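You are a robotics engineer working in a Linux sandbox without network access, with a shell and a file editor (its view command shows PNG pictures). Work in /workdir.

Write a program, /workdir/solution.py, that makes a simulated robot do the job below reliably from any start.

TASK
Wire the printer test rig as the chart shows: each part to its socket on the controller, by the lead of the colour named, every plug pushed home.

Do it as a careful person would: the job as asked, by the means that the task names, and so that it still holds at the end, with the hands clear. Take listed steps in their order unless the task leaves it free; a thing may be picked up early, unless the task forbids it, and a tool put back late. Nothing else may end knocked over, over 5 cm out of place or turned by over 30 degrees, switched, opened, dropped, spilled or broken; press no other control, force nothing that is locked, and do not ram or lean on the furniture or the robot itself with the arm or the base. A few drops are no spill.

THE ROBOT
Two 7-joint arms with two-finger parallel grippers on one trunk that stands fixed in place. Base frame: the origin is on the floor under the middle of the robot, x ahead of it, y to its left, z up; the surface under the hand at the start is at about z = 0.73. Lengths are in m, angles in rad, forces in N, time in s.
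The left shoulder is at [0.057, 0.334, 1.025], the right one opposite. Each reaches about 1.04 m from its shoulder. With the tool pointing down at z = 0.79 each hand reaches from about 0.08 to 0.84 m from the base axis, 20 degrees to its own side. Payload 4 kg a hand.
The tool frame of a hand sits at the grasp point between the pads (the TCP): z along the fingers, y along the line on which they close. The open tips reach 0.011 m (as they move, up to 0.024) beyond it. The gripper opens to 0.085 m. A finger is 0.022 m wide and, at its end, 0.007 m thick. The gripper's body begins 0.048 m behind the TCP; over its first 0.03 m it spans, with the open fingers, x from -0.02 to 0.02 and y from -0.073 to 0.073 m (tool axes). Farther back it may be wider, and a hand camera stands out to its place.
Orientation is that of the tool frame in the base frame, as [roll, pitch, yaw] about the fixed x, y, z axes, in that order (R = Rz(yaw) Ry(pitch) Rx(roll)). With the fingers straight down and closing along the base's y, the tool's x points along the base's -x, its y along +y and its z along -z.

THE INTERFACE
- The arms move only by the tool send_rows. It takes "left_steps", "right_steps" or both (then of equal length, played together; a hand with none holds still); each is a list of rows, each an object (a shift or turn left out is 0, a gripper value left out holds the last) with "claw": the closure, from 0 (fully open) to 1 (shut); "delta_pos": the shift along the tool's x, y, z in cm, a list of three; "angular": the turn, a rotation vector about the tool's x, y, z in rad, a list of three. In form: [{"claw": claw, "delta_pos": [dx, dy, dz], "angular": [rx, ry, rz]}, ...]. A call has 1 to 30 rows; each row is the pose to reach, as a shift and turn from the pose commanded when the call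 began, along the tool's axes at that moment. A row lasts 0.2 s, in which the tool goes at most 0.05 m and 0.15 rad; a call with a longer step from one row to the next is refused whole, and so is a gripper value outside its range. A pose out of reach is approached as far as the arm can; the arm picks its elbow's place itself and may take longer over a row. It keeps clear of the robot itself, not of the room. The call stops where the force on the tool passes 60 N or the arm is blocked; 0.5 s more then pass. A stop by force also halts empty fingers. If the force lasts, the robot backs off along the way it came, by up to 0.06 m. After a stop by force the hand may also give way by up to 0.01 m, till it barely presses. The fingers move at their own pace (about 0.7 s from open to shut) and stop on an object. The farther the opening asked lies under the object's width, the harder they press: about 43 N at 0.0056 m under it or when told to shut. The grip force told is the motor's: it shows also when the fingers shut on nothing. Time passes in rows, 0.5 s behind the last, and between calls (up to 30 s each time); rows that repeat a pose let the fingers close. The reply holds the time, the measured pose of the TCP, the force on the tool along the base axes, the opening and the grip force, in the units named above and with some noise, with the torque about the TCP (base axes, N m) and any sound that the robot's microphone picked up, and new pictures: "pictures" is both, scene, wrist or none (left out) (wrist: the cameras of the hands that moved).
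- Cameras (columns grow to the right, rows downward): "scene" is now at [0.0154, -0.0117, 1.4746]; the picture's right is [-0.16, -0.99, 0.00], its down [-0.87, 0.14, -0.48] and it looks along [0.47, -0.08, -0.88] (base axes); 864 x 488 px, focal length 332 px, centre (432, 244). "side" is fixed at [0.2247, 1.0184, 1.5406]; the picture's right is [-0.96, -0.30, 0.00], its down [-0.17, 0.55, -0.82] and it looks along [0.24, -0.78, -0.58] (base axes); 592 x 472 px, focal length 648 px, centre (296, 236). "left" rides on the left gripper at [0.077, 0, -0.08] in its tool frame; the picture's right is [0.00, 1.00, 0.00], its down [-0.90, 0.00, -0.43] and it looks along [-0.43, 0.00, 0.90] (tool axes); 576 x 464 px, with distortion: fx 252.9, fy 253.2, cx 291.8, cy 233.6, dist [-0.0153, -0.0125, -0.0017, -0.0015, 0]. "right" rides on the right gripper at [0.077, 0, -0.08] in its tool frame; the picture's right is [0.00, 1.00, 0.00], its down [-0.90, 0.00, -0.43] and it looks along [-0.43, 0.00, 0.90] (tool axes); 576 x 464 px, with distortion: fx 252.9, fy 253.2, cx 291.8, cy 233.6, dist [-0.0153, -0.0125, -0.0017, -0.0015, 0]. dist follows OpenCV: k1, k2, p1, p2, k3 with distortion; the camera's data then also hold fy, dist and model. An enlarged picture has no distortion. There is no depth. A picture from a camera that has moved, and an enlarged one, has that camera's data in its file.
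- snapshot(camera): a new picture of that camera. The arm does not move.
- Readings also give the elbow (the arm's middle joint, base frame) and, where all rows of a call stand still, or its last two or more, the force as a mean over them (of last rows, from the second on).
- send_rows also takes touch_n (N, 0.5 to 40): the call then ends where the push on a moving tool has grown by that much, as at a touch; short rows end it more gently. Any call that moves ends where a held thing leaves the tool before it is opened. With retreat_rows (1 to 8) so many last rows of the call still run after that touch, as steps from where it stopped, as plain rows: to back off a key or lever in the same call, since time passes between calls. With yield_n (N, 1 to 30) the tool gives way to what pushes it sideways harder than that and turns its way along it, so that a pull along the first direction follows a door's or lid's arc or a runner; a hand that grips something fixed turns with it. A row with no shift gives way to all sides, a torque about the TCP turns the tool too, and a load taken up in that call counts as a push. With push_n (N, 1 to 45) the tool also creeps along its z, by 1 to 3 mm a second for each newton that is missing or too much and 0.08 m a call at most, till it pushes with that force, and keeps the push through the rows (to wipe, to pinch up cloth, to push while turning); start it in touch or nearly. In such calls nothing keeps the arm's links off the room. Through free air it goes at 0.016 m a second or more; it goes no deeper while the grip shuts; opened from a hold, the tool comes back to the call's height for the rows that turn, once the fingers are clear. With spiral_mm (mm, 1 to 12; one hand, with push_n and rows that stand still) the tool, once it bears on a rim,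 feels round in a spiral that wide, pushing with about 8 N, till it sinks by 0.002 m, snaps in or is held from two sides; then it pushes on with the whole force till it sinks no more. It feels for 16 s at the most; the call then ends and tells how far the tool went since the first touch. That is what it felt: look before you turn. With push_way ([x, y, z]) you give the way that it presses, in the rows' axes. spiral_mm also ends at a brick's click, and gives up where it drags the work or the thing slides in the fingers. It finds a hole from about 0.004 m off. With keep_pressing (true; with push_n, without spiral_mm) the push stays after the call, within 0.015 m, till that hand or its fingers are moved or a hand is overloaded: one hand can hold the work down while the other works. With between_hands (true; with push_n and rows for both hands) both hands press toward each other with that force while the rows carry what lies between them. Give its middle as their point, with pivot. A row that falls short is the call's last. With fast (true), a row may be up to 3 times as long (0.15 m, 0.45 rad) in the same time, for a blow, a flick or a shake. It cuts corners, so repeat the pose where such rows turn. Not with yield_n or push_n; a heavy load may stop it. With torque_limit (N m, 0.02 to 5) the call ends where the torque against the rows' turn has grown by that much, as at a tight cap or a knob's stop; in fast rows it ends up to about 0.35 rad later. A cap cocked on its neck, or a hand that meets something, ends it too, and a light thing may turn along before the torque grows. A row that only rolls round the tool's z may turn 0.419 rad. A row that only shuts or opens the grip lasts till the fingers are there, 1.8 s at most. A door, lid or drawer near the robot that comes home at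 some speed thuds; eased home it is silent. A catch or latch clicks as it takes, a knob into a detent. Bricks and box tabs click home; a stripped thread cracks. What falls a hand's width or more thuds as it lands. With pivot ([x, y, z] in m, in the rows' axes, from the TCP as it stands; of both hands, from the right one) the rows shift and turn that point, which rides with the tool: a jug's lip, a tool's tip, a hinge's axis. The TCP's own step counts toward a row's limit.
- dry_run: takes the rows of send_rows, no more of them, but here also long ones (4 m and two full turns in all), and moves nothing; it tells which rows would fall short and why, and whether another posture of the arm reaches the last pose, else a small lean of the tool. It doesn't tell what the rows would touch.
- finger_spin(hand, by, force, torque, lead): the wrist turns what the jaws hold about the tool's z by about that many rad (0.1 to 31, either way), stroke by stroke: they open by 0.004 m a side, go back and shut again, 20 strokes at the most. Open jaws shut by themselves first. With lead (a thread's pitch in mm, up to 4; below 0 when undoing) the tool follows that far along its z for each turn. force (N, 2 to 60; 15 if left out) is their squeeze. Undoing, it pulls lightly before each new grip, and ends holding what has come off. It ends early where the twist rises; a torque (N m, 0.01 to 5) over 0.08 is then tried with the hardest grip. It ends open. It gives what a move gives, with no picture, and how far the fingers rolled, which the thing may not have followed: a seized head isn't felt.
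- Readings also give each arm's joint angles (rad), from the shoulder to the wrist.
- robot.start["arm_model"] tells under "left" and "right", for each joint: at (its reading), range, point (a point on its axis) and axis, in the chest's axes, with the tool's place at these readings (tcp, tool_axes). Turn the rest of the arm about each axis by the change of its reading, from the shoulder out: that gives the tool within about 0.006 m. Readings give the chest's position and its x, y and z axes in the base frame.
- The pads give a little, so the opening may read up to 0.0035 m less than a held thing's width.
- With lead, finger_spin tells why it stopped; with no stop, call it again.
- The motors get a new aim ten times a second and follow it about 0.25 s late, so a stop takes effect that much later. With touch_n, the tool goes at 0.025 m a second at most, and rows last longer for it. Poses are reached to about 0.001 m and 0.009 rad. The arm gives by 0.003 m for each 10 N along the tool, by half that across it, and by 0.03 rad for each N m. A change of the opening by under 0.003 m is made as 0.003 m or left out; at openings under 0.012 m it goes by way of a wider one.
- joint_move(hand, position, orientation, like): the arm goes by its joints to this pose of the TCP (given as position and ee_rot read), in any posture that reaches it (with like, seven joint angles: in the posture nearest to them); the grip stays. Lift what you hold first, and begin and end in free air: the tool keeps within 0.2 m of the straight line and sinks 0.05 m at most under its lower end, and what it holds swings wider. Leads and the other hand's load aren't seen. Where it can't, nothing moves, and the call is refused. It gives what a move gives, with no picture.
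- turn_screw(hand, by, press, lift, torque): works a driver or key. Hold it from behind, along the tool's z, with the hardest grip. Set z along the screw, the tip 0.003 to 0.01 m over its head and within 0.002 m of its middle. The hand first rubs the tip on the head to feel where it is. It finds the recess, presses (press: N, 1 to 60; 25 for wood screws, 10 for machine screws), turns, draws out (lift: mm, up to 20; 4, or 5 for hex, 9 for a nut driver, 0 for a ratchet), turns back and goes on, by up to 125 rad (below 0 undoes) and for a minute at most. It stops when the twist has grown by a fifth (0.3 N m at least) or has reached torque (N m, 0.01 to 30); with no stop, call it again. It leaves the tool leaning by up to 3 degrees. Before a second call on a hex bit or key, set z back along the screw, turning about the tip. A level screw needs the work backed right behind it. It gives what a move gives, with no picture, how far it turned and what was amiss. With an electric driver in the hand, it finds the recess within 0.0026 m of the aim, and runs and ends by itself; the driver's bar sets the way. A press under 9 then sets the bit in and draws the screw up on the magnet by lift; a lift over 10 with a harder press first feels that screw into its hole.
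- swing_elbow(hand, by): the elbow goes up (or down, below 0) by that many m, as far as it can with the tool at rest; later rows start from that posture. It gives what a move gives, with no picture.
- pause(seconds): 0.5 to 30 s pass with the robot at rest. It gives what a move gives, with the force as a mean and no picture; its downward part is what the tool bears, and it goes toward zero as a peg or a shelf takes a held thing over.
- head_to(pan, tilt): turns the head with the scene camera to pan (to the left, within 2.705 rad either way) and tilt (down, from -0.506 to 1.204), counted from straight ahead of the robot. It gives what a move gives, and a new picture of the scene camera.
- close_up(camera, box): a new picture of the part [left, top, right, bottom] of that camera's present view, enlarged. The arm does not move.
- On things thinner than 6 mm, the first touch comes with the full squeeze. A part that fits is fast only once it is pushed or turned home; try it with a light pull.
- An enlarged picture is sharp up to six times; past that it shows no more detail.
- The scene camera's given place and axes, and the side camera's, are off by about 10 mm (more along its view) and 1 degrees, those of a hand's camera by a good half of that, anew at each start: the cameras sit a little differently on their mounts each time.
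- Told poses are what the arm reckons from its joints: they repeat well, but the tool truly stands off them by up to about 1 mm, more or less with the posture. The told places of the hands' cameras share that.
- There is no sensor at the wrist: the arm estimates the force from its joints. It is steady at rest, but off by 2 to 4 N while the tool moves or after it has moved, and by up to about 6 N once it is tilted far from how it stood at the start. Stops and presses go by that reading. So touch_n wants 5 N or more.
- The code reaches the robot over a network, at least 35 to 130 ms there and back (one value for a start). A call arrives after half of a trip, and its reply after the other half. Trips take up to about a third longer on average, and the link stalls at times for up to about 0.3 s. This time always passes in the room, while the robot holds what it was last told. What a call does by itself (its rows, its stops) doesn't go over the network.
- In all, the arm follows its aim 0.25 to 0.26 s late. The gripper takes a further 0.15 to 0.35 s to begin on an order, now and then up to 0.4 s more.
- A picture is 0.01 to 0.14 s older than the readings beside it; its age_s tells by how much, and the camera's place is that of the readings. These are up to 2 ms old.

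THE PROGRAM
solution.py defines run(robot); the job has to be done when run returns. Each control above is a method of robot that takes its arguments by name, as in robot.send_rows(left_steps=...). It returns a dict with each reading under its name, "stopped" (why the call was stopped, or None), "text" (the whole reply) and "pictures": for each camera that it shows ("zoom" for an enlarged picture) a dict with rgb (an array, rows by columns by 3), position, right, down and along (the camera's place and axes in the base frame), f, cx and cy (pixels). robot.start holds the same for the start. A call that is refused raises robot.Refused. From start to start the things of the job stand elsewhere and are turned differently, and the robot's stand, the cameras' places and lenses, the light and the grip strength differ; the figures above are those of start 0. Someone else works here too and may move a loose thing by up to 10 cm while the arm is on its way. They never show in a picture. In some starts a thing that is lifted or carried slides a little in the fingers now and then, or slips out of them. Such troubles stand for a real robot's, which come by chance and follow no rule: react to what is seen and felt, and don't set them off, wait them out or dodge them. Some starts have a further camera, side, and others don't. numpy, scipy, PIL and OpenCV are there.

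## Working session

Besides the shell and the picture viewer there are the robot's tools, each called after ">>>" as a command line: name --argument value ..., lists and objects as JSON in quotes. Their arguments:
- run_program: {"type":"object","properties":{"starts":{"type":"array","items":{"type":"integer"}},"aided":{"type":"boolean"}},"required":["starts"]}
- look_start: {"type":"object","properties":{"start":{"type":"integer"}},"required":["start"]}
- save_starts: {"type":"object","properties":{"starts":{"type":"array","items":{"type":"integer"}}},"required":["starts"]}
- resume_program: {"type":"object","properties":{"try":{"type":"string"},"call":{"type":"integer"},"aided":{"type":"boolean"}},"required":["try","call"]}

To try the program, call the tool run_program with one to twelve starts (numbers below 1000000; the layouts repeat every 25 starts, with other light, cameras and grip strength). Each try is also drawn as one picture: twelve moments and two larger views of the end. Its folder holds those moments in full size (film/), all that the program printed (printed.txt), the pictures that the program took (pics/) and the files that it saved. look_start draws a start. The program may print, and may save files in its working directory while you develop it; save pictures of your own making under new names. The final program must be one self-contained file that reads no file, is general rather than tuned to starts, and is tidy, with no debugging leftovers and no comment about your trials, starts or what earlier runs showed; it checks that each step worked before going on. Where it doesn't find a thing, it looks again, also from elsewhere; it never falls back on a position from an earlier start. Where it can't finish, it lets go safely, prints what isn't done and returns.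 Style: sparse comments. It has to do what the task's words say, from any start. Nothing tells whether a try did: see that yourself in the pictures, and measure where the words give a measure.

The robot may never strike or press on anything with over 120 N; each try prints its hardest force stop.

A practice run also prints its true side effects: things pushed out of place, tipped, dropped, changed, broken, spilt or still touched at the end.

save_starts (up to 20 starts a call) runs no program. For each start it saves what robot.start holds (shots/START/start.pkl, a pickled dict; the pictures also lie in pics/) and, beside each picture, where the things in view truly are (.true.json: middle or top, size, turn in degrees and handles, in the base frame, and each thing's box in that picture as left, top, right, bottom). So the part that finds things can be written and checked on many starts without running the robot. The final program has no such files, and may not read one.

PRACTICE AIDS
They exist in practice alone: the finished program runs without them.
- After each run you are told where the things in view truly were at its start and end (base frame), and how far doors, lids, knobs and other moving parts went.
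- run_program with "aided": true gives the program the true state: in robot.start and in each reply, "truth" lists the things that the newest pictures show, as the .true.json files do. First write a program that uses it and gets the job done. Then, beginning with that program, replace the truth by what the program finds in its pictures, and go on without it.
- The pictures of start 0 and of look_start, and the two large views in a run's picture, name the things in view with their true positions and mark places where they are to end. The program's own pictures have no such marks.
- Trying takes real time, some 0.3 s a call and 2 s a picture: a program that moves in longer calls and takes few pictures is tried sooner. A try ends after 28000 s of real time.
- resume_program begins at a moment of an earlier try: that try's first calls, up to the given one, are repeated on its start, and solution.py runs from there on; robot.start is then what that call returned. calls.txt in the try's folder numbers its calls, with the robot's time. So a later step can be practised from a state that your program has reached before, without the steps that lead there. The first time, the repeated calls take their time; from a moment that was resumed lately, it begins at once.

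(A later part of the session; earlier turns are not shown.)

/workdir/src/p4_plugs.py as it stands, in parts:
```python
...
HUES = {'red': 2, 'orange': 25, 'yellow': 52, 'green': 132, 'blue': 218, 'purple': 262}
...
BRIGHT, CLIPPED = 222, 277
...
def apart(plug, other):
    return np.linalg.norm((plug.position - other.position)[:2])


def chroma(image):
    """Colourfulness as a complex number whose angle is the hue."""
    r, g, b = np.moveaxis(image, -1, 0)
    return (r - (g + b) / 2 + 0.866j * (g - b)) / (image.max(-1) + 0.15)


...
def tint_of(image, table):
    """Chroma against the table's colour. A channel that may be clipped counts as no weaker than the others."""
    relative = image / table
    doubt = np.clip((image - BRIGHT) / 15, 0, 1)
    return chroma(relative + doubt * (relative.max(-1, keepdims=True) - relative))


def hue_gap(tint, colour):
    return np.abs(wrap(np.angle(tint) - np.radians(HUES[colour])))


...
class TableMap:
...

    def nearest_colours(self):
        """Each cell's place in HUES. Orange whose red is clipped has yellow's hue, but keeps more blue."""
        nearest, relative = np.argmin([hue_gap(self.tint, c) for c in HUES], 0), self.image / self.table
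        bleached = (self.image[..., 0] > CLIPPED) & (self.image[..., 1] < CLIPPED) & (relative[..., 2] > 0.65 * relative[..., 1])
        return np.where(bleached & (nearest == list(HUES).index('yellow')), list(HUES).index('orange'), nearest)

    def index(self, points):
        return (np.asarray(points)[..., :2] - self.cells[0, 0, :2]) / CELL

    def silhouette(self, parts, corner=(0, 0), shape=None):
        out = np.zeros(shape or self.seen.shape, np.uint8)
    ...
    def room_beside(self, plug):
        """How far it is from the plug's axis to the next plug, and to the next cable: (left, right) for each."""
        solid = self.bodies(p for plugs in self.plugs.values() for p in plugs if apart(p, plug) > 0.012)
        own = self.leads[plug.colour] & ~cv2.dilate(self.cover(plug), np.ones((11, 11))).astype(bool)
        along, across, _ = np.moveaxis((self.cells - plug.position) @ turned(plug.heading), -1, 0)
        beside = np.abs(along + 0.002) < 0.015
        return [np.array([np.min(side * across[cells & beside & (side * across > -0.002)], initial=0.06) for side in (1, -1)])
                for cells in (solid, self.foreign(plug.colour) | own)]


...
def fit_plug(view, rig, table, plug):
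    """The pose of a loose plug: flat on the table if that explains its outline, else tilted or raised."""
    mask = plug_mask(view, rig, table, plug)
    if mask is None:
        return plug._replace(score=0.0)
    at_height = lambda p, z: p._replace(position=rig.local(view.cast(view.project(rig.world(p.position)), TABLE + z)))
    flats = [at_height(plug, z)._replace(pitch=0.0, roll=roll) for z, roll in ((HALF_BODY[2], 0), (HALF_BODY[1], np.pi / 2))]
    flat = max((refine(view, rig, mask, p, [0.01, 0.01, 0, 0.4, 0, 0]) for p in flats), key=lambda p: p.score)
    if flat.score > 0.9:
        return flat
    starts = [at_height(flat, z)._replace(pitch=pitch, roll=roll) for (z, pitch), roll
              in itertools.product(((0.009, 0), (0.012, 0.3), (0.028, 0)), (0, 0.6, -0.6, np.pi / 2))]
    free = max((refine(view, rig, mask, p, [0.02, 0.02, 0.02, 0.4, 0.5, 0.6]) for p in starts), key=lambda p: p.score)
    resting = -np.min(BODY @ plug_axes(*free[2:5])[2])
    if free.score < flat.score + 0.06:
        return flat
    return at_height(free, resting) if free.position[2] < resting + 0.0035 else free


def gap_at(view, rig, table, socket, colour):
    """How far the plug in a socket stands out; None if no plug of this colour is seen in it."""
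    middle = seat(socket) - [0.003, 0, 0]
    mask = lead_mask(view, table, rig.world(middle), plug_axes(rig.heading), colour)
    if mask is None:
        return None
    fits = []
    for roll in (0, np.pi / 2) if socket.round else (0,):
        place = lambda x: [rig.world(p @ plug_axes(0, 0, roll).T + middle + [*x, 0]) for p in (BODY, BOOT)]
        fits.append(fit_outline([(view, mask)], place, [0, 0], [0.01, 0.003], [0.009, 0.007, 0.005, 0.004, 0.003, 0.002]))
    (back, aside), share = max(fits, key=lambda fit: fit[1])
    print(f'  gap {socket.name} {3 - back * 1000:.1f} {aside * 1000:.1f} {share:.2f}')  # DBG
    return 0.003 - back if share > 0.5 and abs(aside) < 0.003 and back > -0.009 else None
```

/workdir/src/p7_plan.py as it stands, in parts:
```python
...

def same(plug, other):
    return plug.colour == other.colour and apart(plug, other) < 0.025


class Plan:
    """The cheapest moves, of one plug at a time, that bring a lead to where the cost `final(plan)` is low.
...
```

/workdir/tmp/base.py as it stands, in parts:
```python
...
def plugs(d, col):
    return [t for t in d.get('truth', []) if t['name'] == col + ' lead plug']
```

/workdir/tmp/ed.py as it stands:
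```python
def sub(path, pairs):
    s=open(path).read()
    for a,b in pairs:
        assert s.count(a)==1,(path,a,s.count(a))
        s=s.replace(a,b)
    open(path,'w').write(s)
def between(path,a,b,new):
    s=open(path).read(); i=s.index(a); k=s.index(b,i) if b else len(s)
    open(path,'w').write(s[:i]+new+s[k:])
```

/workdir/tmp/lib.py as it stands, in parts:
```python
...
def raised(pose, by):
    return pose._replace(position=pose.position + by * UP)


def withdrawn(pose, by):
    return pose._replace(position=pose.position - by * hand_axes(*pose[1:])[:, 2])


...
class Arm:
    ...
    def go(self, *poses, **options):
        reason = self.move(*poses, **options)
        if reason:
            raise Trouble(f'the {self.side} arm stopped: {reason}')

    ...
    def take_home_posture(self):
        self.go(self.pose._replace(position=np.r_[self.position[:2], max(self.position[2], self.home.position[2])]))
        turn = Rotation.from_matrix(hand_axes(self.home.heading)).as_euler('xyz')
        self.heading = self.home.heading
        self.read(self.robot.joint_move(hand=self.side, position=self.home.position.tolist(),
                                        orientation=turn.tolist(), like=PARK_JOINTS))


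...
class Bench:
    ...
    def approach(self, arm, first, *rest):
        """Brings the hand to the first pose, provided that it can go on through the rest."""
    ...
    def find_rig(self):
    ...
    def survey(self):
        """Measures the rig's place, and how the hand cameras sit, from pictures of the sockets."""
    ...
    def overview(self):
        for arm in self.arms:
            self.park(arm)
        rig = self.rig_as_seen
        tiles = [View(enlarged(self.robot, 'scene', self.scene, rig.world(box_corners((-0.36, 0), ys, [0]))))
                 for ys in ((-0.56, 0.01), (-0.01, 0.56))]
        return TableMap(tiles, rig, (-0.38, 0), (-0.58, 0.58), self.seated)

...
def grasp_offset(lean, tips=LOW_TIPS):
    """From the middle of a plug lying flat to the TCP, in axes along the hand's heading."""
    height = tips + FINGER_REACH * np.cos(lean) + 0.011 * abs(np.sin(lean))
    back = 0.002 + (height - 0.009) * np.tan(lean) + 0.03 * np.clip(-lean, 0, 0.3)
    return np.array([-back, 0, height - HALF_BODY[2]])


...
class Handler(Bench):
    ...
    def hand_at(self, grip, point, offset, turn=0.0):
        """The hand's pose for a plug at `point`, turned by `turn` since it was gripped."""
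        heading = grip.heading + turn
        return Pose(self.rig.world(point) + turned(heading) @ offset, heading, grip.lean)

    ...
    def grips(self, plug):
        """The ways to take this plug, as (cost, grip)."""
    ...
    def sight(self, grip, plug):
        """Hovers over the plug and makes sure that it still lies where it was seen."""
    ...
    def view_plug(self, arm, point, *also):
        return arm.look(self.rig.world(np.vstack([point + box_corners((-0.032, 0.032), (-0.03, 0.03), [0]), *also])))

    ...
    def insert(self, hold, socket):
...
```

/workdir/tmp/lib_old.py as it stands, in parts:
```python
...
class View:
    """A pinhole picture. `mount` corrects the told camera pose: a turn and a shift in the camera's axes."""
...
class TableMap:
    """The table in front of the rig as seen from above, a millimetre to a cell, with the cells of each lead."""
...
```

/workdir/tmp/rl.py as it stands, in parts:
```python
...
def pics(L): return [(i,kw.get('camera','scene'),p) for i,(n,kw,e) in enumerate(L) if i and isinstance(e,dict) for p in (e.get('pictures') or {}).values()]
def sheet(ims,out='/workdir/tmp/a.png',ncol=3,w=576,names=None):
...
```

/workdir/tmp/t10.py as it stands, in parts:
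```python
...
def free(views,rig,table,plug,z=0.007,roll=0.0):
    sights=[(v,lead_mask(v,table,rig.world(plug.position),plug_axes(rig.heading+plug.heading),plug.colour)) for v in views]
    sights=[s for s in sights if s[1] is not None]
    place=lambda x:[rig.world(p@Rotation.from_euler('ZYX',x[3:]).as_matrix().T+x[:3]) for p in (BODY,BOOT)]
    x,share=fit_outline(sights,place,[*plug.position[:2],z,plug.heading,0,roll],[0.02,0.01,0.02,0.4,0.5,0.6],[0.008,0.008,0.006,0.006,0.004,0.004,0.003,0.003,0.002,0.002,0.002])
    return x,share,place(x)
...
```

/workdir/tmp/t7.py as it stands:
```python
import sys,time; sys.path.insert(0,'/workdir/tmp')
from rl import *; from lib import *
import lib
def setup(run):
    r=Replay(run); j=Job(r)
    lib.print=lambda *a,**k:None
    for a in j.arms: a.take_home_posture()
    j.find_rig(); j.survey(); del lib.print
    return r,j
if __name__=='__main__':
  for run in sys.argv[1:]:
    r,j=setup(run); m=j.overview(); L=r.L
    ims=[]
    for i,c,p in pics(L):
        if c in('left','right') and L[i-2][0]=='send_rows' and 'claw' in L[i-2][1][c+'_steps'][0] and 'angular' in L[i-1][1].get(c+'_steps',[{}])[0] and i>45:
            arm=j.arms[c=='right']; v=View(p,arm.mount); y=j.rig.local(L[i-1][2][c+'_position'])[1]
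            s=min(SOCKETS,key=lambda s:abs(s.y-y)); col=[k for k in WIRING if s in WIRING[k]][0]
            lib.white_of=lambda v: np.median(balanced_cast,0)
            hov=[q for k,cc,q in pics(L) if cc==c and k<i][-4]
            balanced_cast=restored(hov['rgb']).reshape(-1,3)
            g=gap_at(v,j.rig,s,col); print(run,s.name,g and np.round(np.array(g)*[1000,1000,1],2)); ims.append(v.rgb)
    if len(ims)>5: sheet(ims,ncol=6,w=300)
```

View /workdir/tmp/a.png

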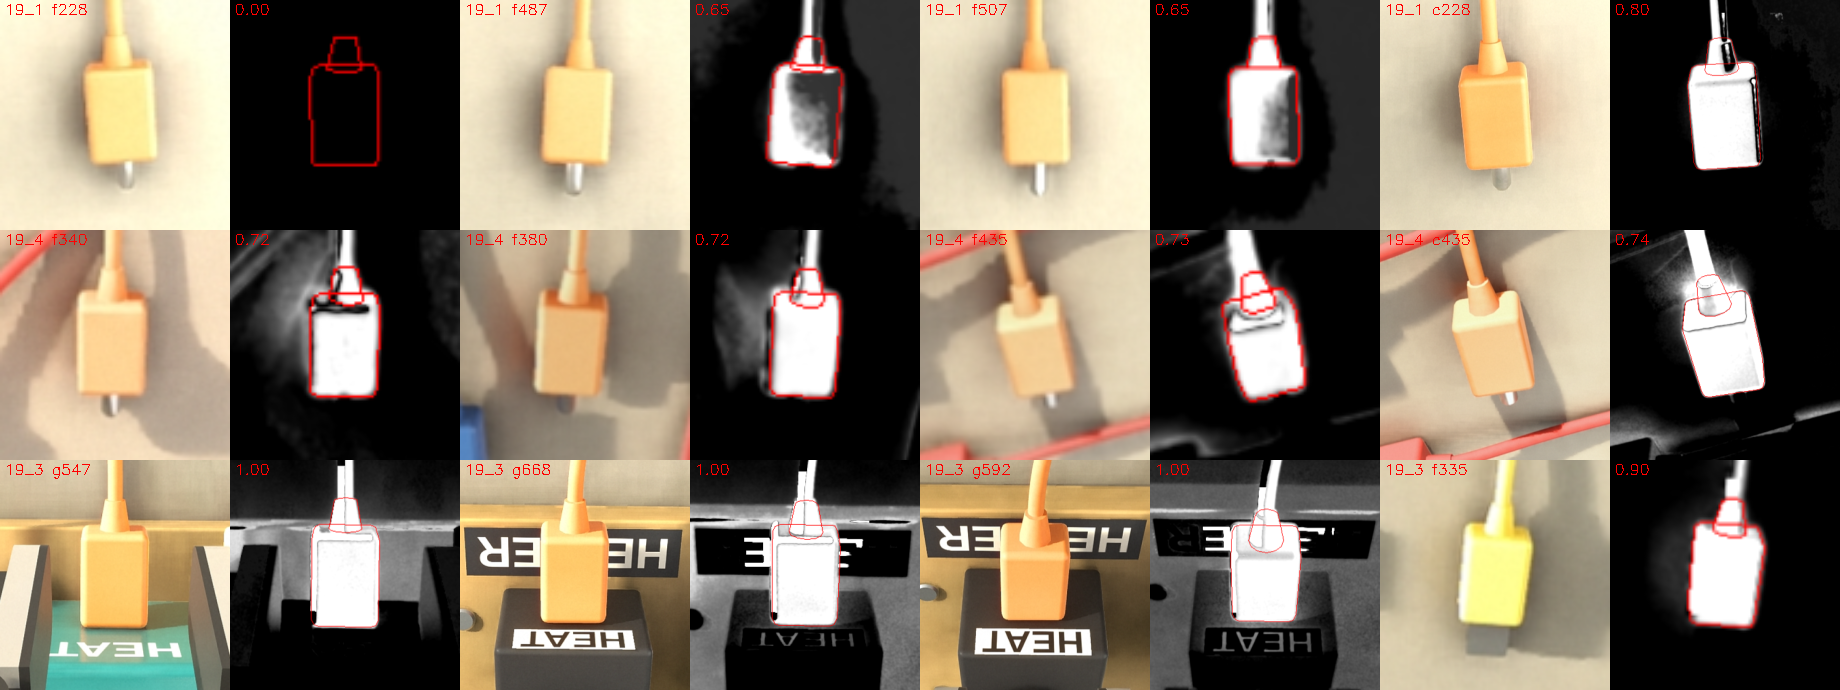

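```bash
cd /workdir && cat > tmp/x.py <<'E'
import sys; sys.path.insert(0,'/workdir/tmp')
from ed import *
p='/workdir/src/p4_plugs.py'
between(p,"def tint_of(","def hue_gap(",'''def tint_of(image, table):
    """Chroma against the table's colour. Sunlight clips red and then green, which must not pass for green or blue."""
    relative, clipped = image / table, np.clip((image - BRIGHT) / 15, 0, 1)
    for n in (1, 0):
        relative[..., n] += clipped[..., n] * np.maximum(relative[..., n + 1] - relative[..., n], 0)
    return chroma(relative)


''')
E
python tmp/x.py && bash tmp/build.sh && time python tmp/ev.py roygbp
```

```text
19_1 o228 87/90>72(z9 p0.1 r-0.0)/90 | y415 83(z9 p-0.2 r0.1)/80>90(z16 p-0.1 r-0.0)/95(z8 p0.1 r0.0) | o487 80/86>80(z11 p-0.1 r1.7)/92 | o507 79(z14 p0.0 r1.8)/90>79(z14 p0.0 r1.8)/89 | o527 88/93>78(z10 p0.0 r1.8)/92 | o606 87(z16 p-0.1 r0.0)/95(z8 p0.1 r0.0)>87(z16 p-0.1 r0.0)/95(z8 p0.1 r0.0) | Gy654 0.2/0.75>0.2/0.69
19_3 y335 71(z14 p0.6 r1.6)/80(z9 p0.2 r-0.0)>90(z13 p0.0 r-0.0)/92 | y399 76(z11 p-0.1 r1.4)/71>89(z12 p0.0 r-0.0)/89 | o557 89(z13 p-0.0 r0.0)/93(z7 p-0.0 r0.0)>89(z13 p-0.0 r0.0)/93(z7 p-0.0 r0.0) | Gy391 0.2/0.54>0.4/0.81 | Gy428 -0.6/0.58>-0.2/0.83 | Go547 -0.3/0.61>-0.0/0.54 | Go592 -0.2/0.78>0.5/0.69 | Go668 0.2/0.69>0.3/0.54 | Gy676 -0.1/0.48>0.2/0.8
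19_4 y139 67/79(z25 p0.7 r1.6)>92(z13 p0.1 r0.1)/92 | y272 73/79(z9 p0.2 r0.0)>91(z13 p0.0 r0.1)/89 | o340 68/85>74/90 | o380 67/83(z24 p0.6 r1.6)>72/90 | o401 72/73>75/88 | o435 73(z19 p-0.1 r0.0)/74(z8 p-0.1 r0.0)>73(z17 p-0.0 r-0.3)/74
19_10 g207 52/82>52/82 | g219 55/82>55/82 | o255 93(z15 p0.0 r2.1)/95(z11 p0.0 r2.1)>93(z15 p0.0 r2.1)/95(z11 p0.0 r2.1) | o518 90(z8 p0.0 r-0.1)/95(z8 p0.0 r-0.1)>90(z8 p0.0 r-0.1)/95(z8 p0.0 r-0.1)
18_1 o227 83/81>72(z9 p0.2 r0.0)/84(z8 p0.1 r-0.0) | y412 82(z10 p-0.2 r0.1)/83(z10 p-0.2 r0.1)>90(z8 p0.0 r-0.2)/90 | y432 86(z20 p-0.1 r-0.0)/89>86(z20 p-0.1 r-0.0)/94(z8 p0.1 r-0.0) | y470 84(z17 p-0.0 r0.1)/94(z11 p-0.0 r0.0)>85(z18 p0.0 r0.1)/94(z7 p-0.0 r0.0) | o507 84/90>76(z10 p-0.0 r1.8)/90 | o527 84/93>80(z11 p0.1 r1.8)/91 | o645 77(z18 p0.2 r-0.1)/86(z10 p0.3 r0.0)>77(z18 p0.2 r-0.1)/86(z10 p0.3 r0.0) | o666 74(z14 p0.5 r1.6)/72(z14 p0.6 r1.6)>74(z14 p0.5 r1.6)/72(z14 p0.6 r1.6) | o687 75(z19 p-0.3 r1.5)/86>75(z19 p-0.3 r1.5)/86 | Gy499 0.5/0.69>0.6/0.68
18_2 
18_6 
18_10 
17_1 o46 78(z11 p-0.1 r1.8)/92>78(z11 p-0.1 r1.8)/92 | y424 74/90>90(z8 p0.1 r0.1)/93(z8 p0.1 r-0.0) | y457 90(z17 p-0.1 r0.1)/95(z8 p0.1 r0.0)>90(z17 p-0.1 r0.1)/95(z8 p0.1 r-0.0) | o500 86/90>78(z10 p0.0 r1.8)/89 | o529 75/91>76/90 | o566 79/93>79/77 | o609 73(z14 p-0.1 r0.2)/82>74(z14 p-0.1 r0.2)/81 | o625 75(z13 p-0.1 r0.2)/83>75(z13 p-0.1 r0.2)/83
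17_8 
17_9 o617 91(z15 p-0.1 r1.5)/92(z9 p0.0 r1.6)>91(z15 p-0.1 r1.5)/92(z9 p0.0 r1.6)
14_5 p215 79/82>79/82
real	1m39.499s
user	1m33.113s
sys	0m6.075s
```

```bash
cd /workdir && cat > tmp/t22.py <<'E'
# t22.py run:call,call ... overview maps old/new
import sys; sys.path.insert(0,'/workdir/tmp')
from t7 import *
import lib_old
COL={'red':(255,0,0),'orange':(255,140,0),'yellow':(255,255,0),'green':(0,255,0),'blue':(0,90,255),'purple':(190,0,255)}
def draw(m):
    out=np.zeros(m.image.shape,np.float32)
    for c,k in m.masks.items(): out+=k[...,None]*np.array(COL[c])
    out=np.clip(out,0,255).astype(np.uint8); out[~m.seen]=50
    return out[::-1,::-1]
if __name__=='__main__':
  ims=[]
  for a in sys.argv[1:]:
    run,l=a.split(':'); r,j=setup(run); P=[(i,p) for i,c,p in pics(r.L) if c=='scene']
    for call in l.split(','):
        S=[p for i,p in P if i<=int(call)][-2:]
        for L in (lib_old,lib):
            m=L.TableMap([L.View(p) for p in S],j.rig_as_seen,(-0.38,0),(-0.58,0.58),())
            print(run,call,L.__name__,{c[0]:[round(p.score,2) for p in ps] for c,ps in m.plugs.items()})
        ims+=[np.clip(m.image[::-1,::-1]*0.8,0,255).astype(np.uint8)[:330,100:1060],draw(m)[:330,100:1060]]
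  sheet(ims,ncol=2,w=960)
E
python tmp/t22.py 19_4:45,160,340 19_1:45
```

```text
19_4 45 lib_old {'r': [0.94, 0.92], 'o': [0.77, 0.74], 'y': [0.75, 0.6], 'g': [0.85, 0.83], 'b': [0.9, 0.9], 'p': [0.93, 0.92]}
19_4 45 lib {'r': [0.94, 0.92], 'o': [0.77, 0.74], 'y': [0.75, 0.6], 'g': [0.85, 0.83], 'b': [0.9, 0.9], 'p': [0.93, 0.92]}
19_4 160 lib_old {'r': [0.95, 0.92], 'o': [0.76, 0.75], 'y': [0.74], 'g': [0.84, 0.83], 'b': [0.94, 0.92], 'p': []}
19_4 160 lib {'r': [0.95, 0.92], 'o': [0.76, 0.75], 'y': [0.75], 'g': [0.84, 0.83], 'b': [0.94, 0.92], 'p': []}
19_4 340 lib_old {'r': [0.94, 0.92], 'o': [0.76, 0.74], 'y': [], 'g': [0.84, 0.83], 'b': [0.95, 0.92], 'p': []}
19_4 340 lib {'r': [0.94, 0.92], 'o': [0.76, 0.74], 'y': [], 'g': [0.84, 0.83], 'b': [0.95, 0.92], 'p': []}
19_1 45 lib_old {'r': [0.91, 0.9], 'o': [0.88, 0.87], 'y': [0.92, 0.58], 'g': [0.83, 0.83], 'b': [0.89, 0.89], 'p': [0.85, 0.84]}
19_1 45 lib {'r': [0.91, 0.9], 'o': [0.88, 0.87], 'y': [0.92, 0.58], 'g': [0.83, 0.83], 'b': [0.89, 0.89], 'p': [0.85, 0.84]}
```

View /workdir/tmp/a.png

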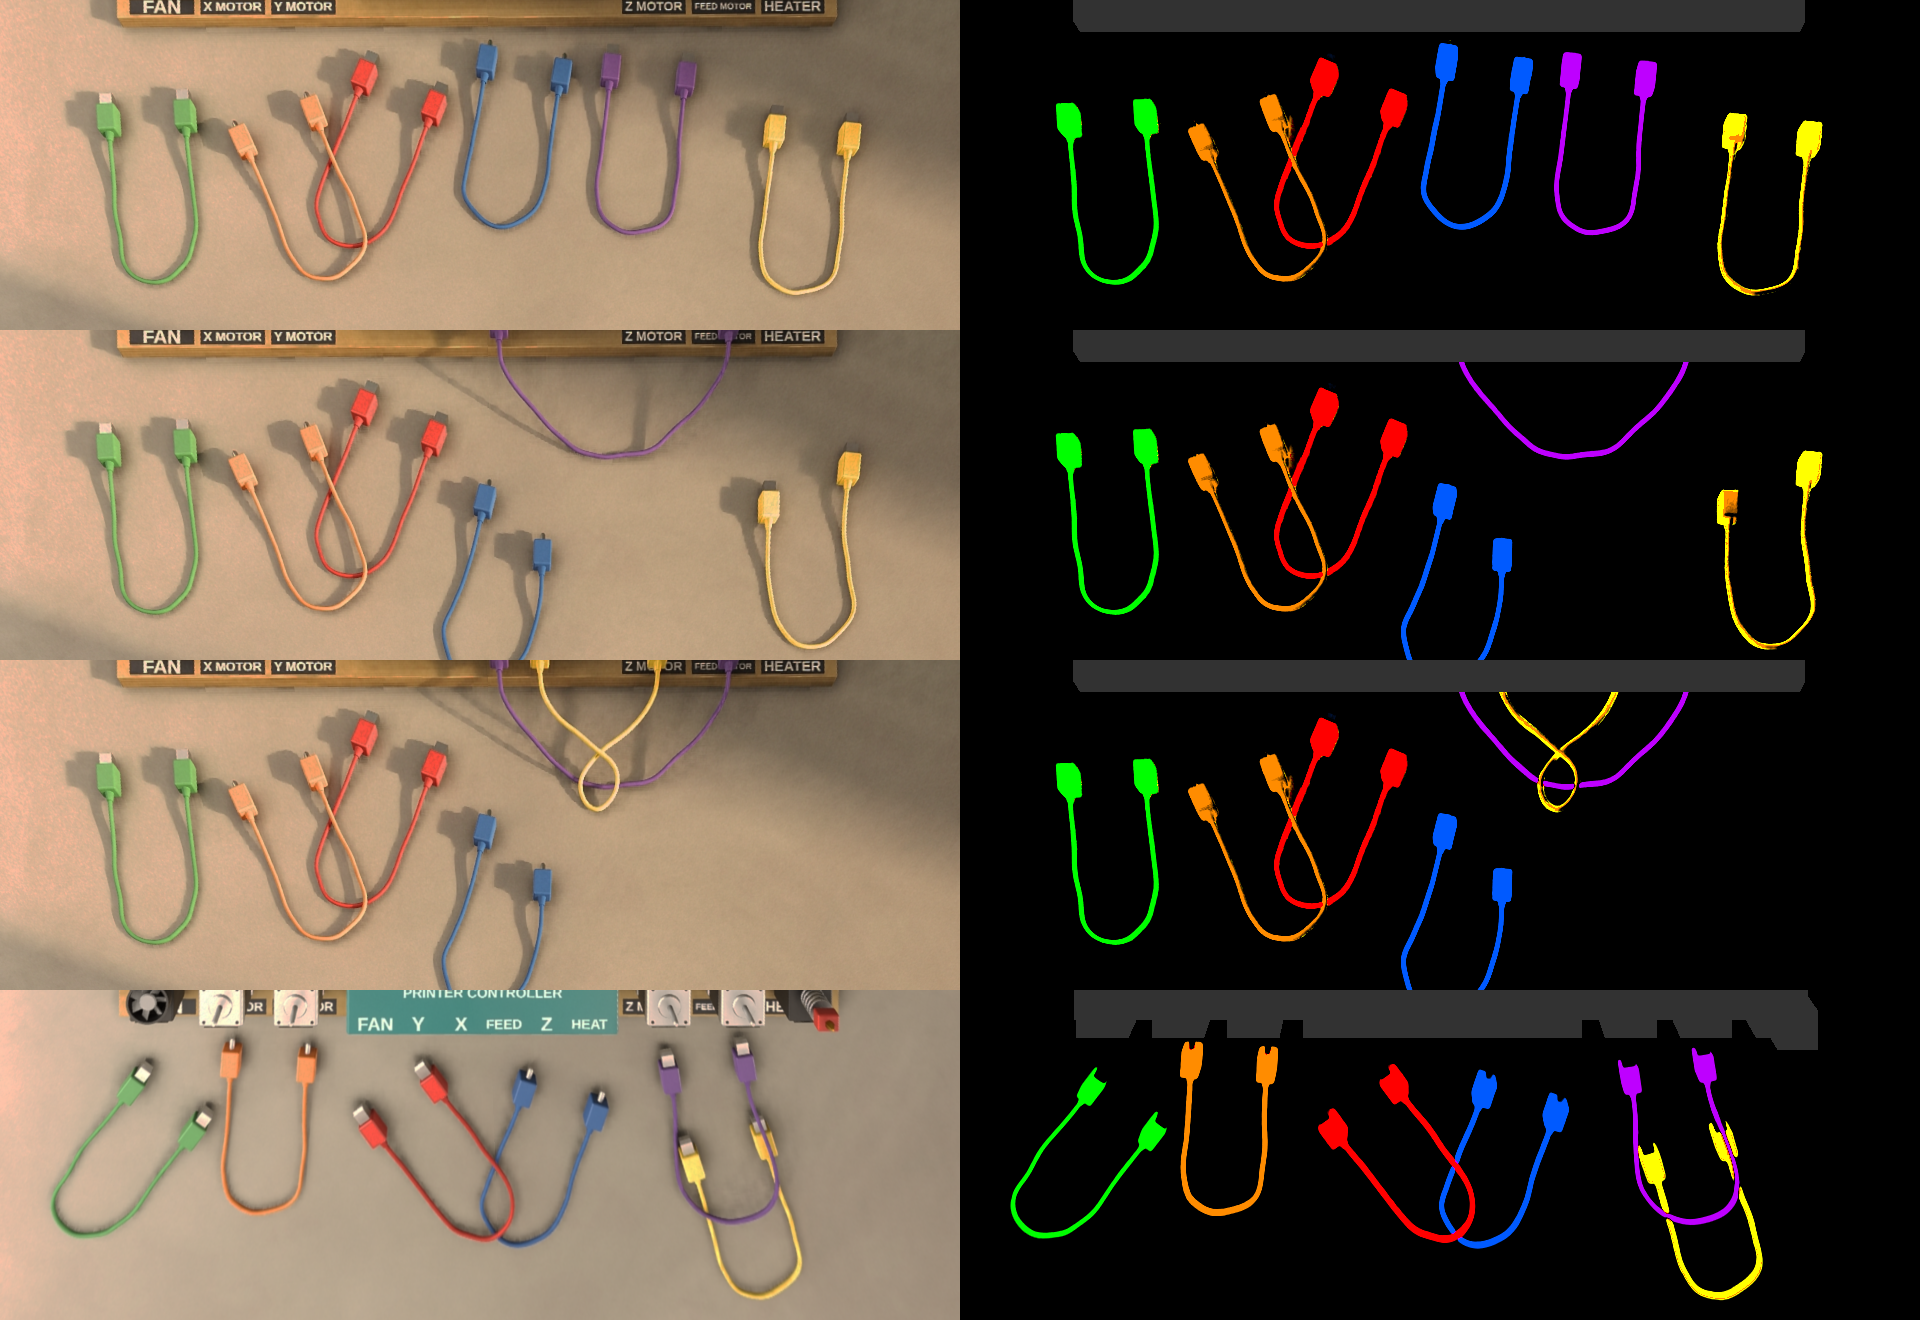

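```bash
cd /workdir && cat > tmp/x.py <<'E'
import sys; sys.path.insert(0,'/workdir/tmp')
from ed import *
p='/workdir/src/p4_plugs.py'
between(p,"    def nearest_colours(","    def index(",'''    def nearest_colours(self):
        """Each cell's place in HUES. Where red is clipped, orange and yellow look alike, and the cells around decide."""
        nearest, relative = np.argmin([hue_gap(self.tint, c) for c in HUES], 0), self.image / self.table
        orange, yellow = (list(HUES).index(c) for c in ('orange', 'yellow'))
        warm, clipped = np.isin(nearest, (orange, yellow)), self.image[..., 0] > BRIGHT + 15
        bleached = clipped & (self.image[..., 1] < CLIPPED) & (relative[..., 2] > 0.65 * relative[..., 1]) & (relative[..., 1] < 1.2)
        votes = np.where((nearest == yellow) & ~bleached, 1, -1) * np.where(clipped, 0.2, 1) * (warm & (np.abs(self.tint) > 0.2))
        return np.where(warm & clipped, np.where(cv2.GaussianBlur(votes, (0, 0), 6) > 0, yellow, orange), nearest)

''')
sub(p,[("    if free.score < flat.score + 0.06:","    if free.score < flat.score + 0.06 + 0.6 * max(0.9 - free.score, 0):"),
("for p in plugs if apart(p, plug) > 0.012)","for p in plugs if apart(p, plug) > 0.012 and not same(p, plug))"),
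("def chroma(image):","def same(plug, other):\n    return plug.colour == other.colour and apart(plug, other) < 0.025\n\n\ndef chroma(image):"),
("share > 0.5 and abs(aside)","share > 0.35 and abs(aside)")])
sub('/workdir/src/p7_plan.py',[("def same(plug, other):\n    return plug.colour == other.colour and apart(plug, other) < 0.025\n\n\n","")])
E
python tmp/x.py && cat > tmp/e2.py <<'E'


class Exp(Job):
    def wire(self):
        for arm in self.arms:
            arm.take_home_posture()
        self.find_rig()
        self.survey()
        m = self.overview()
        print({c[0]: [round(p.score, 2) for p in ps] for c, ps in m.plugs.items()})
        todo = [p for c in ('yellow', 'orange') for p in m.plugs[c][:2]] + m.plugs['green'][:1]
        for plug in sorted(todo, key=lambda p: p.position[1]):
            for cost, grip in sorted(self.grips(plug), key=lambda g: g[0])[:6]:
                take = self.hand_at(grip, plug.position, grasp_offset(grip.lean))
                if self.approach(grip.arm, withdrawn(take, 0.085), raised(take, 0.04)):
                    break
            else:
                continue
            print(f'{plug.colour}: from {plug.position[:2].round(3)} to x call {self.robot.n}')
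            try:
                plug, table, near = self.sight(grip, plug)
            except Trouble as t:
                print('TROUBLE', t); table = m.usual
            grip.arm.go(raised(self.hand_at(grip, plug.position, grasp_offset(grip.lean)), 0.04), opening=0.05)
            plug = fit_plug(self.view_plug(grip.arm, plug.position), self.rig, table, plug)
            print(f'  pick {plug.colour} {plug.position.round(3)} h {plug.heading:.2f} p {plug.pitch:.2f} r {plug.roll:.2f} score {plug.score:.2f}')
        print('done')


def run(robot):
    Exp(robot).wire()
E
bash tmp/build.sh tmp/e2.py && python tmp/t22.py 19_4:45,160 19_1:45 | grep -v old
```

```text
19_4 45 lib {'r': [0.94, 0.92], 'o': [0.77, 0.74], 'y': [0.88, 0.82], 'g': [0.85, 0.83], 'b': [0.9, 0.9], 'p': [0.93, 0.92]}
19_4 160 lib {'r': [0.95, 0.92], 'o': [0.76, 0.75], 'y': [0.88, 0.62], 'g': [0.84, 0.83], 'b': [0.94, 0.92], 'p': []}
19_1 45 lib {'r': [0.91, 0.9], 'o': [0.88, 0.87], 'y': [0.95, 0.69], 'g': [0.83, 0.83], 'b': [0.89, 0.89], 'p': [0.85, 0.84]}
```

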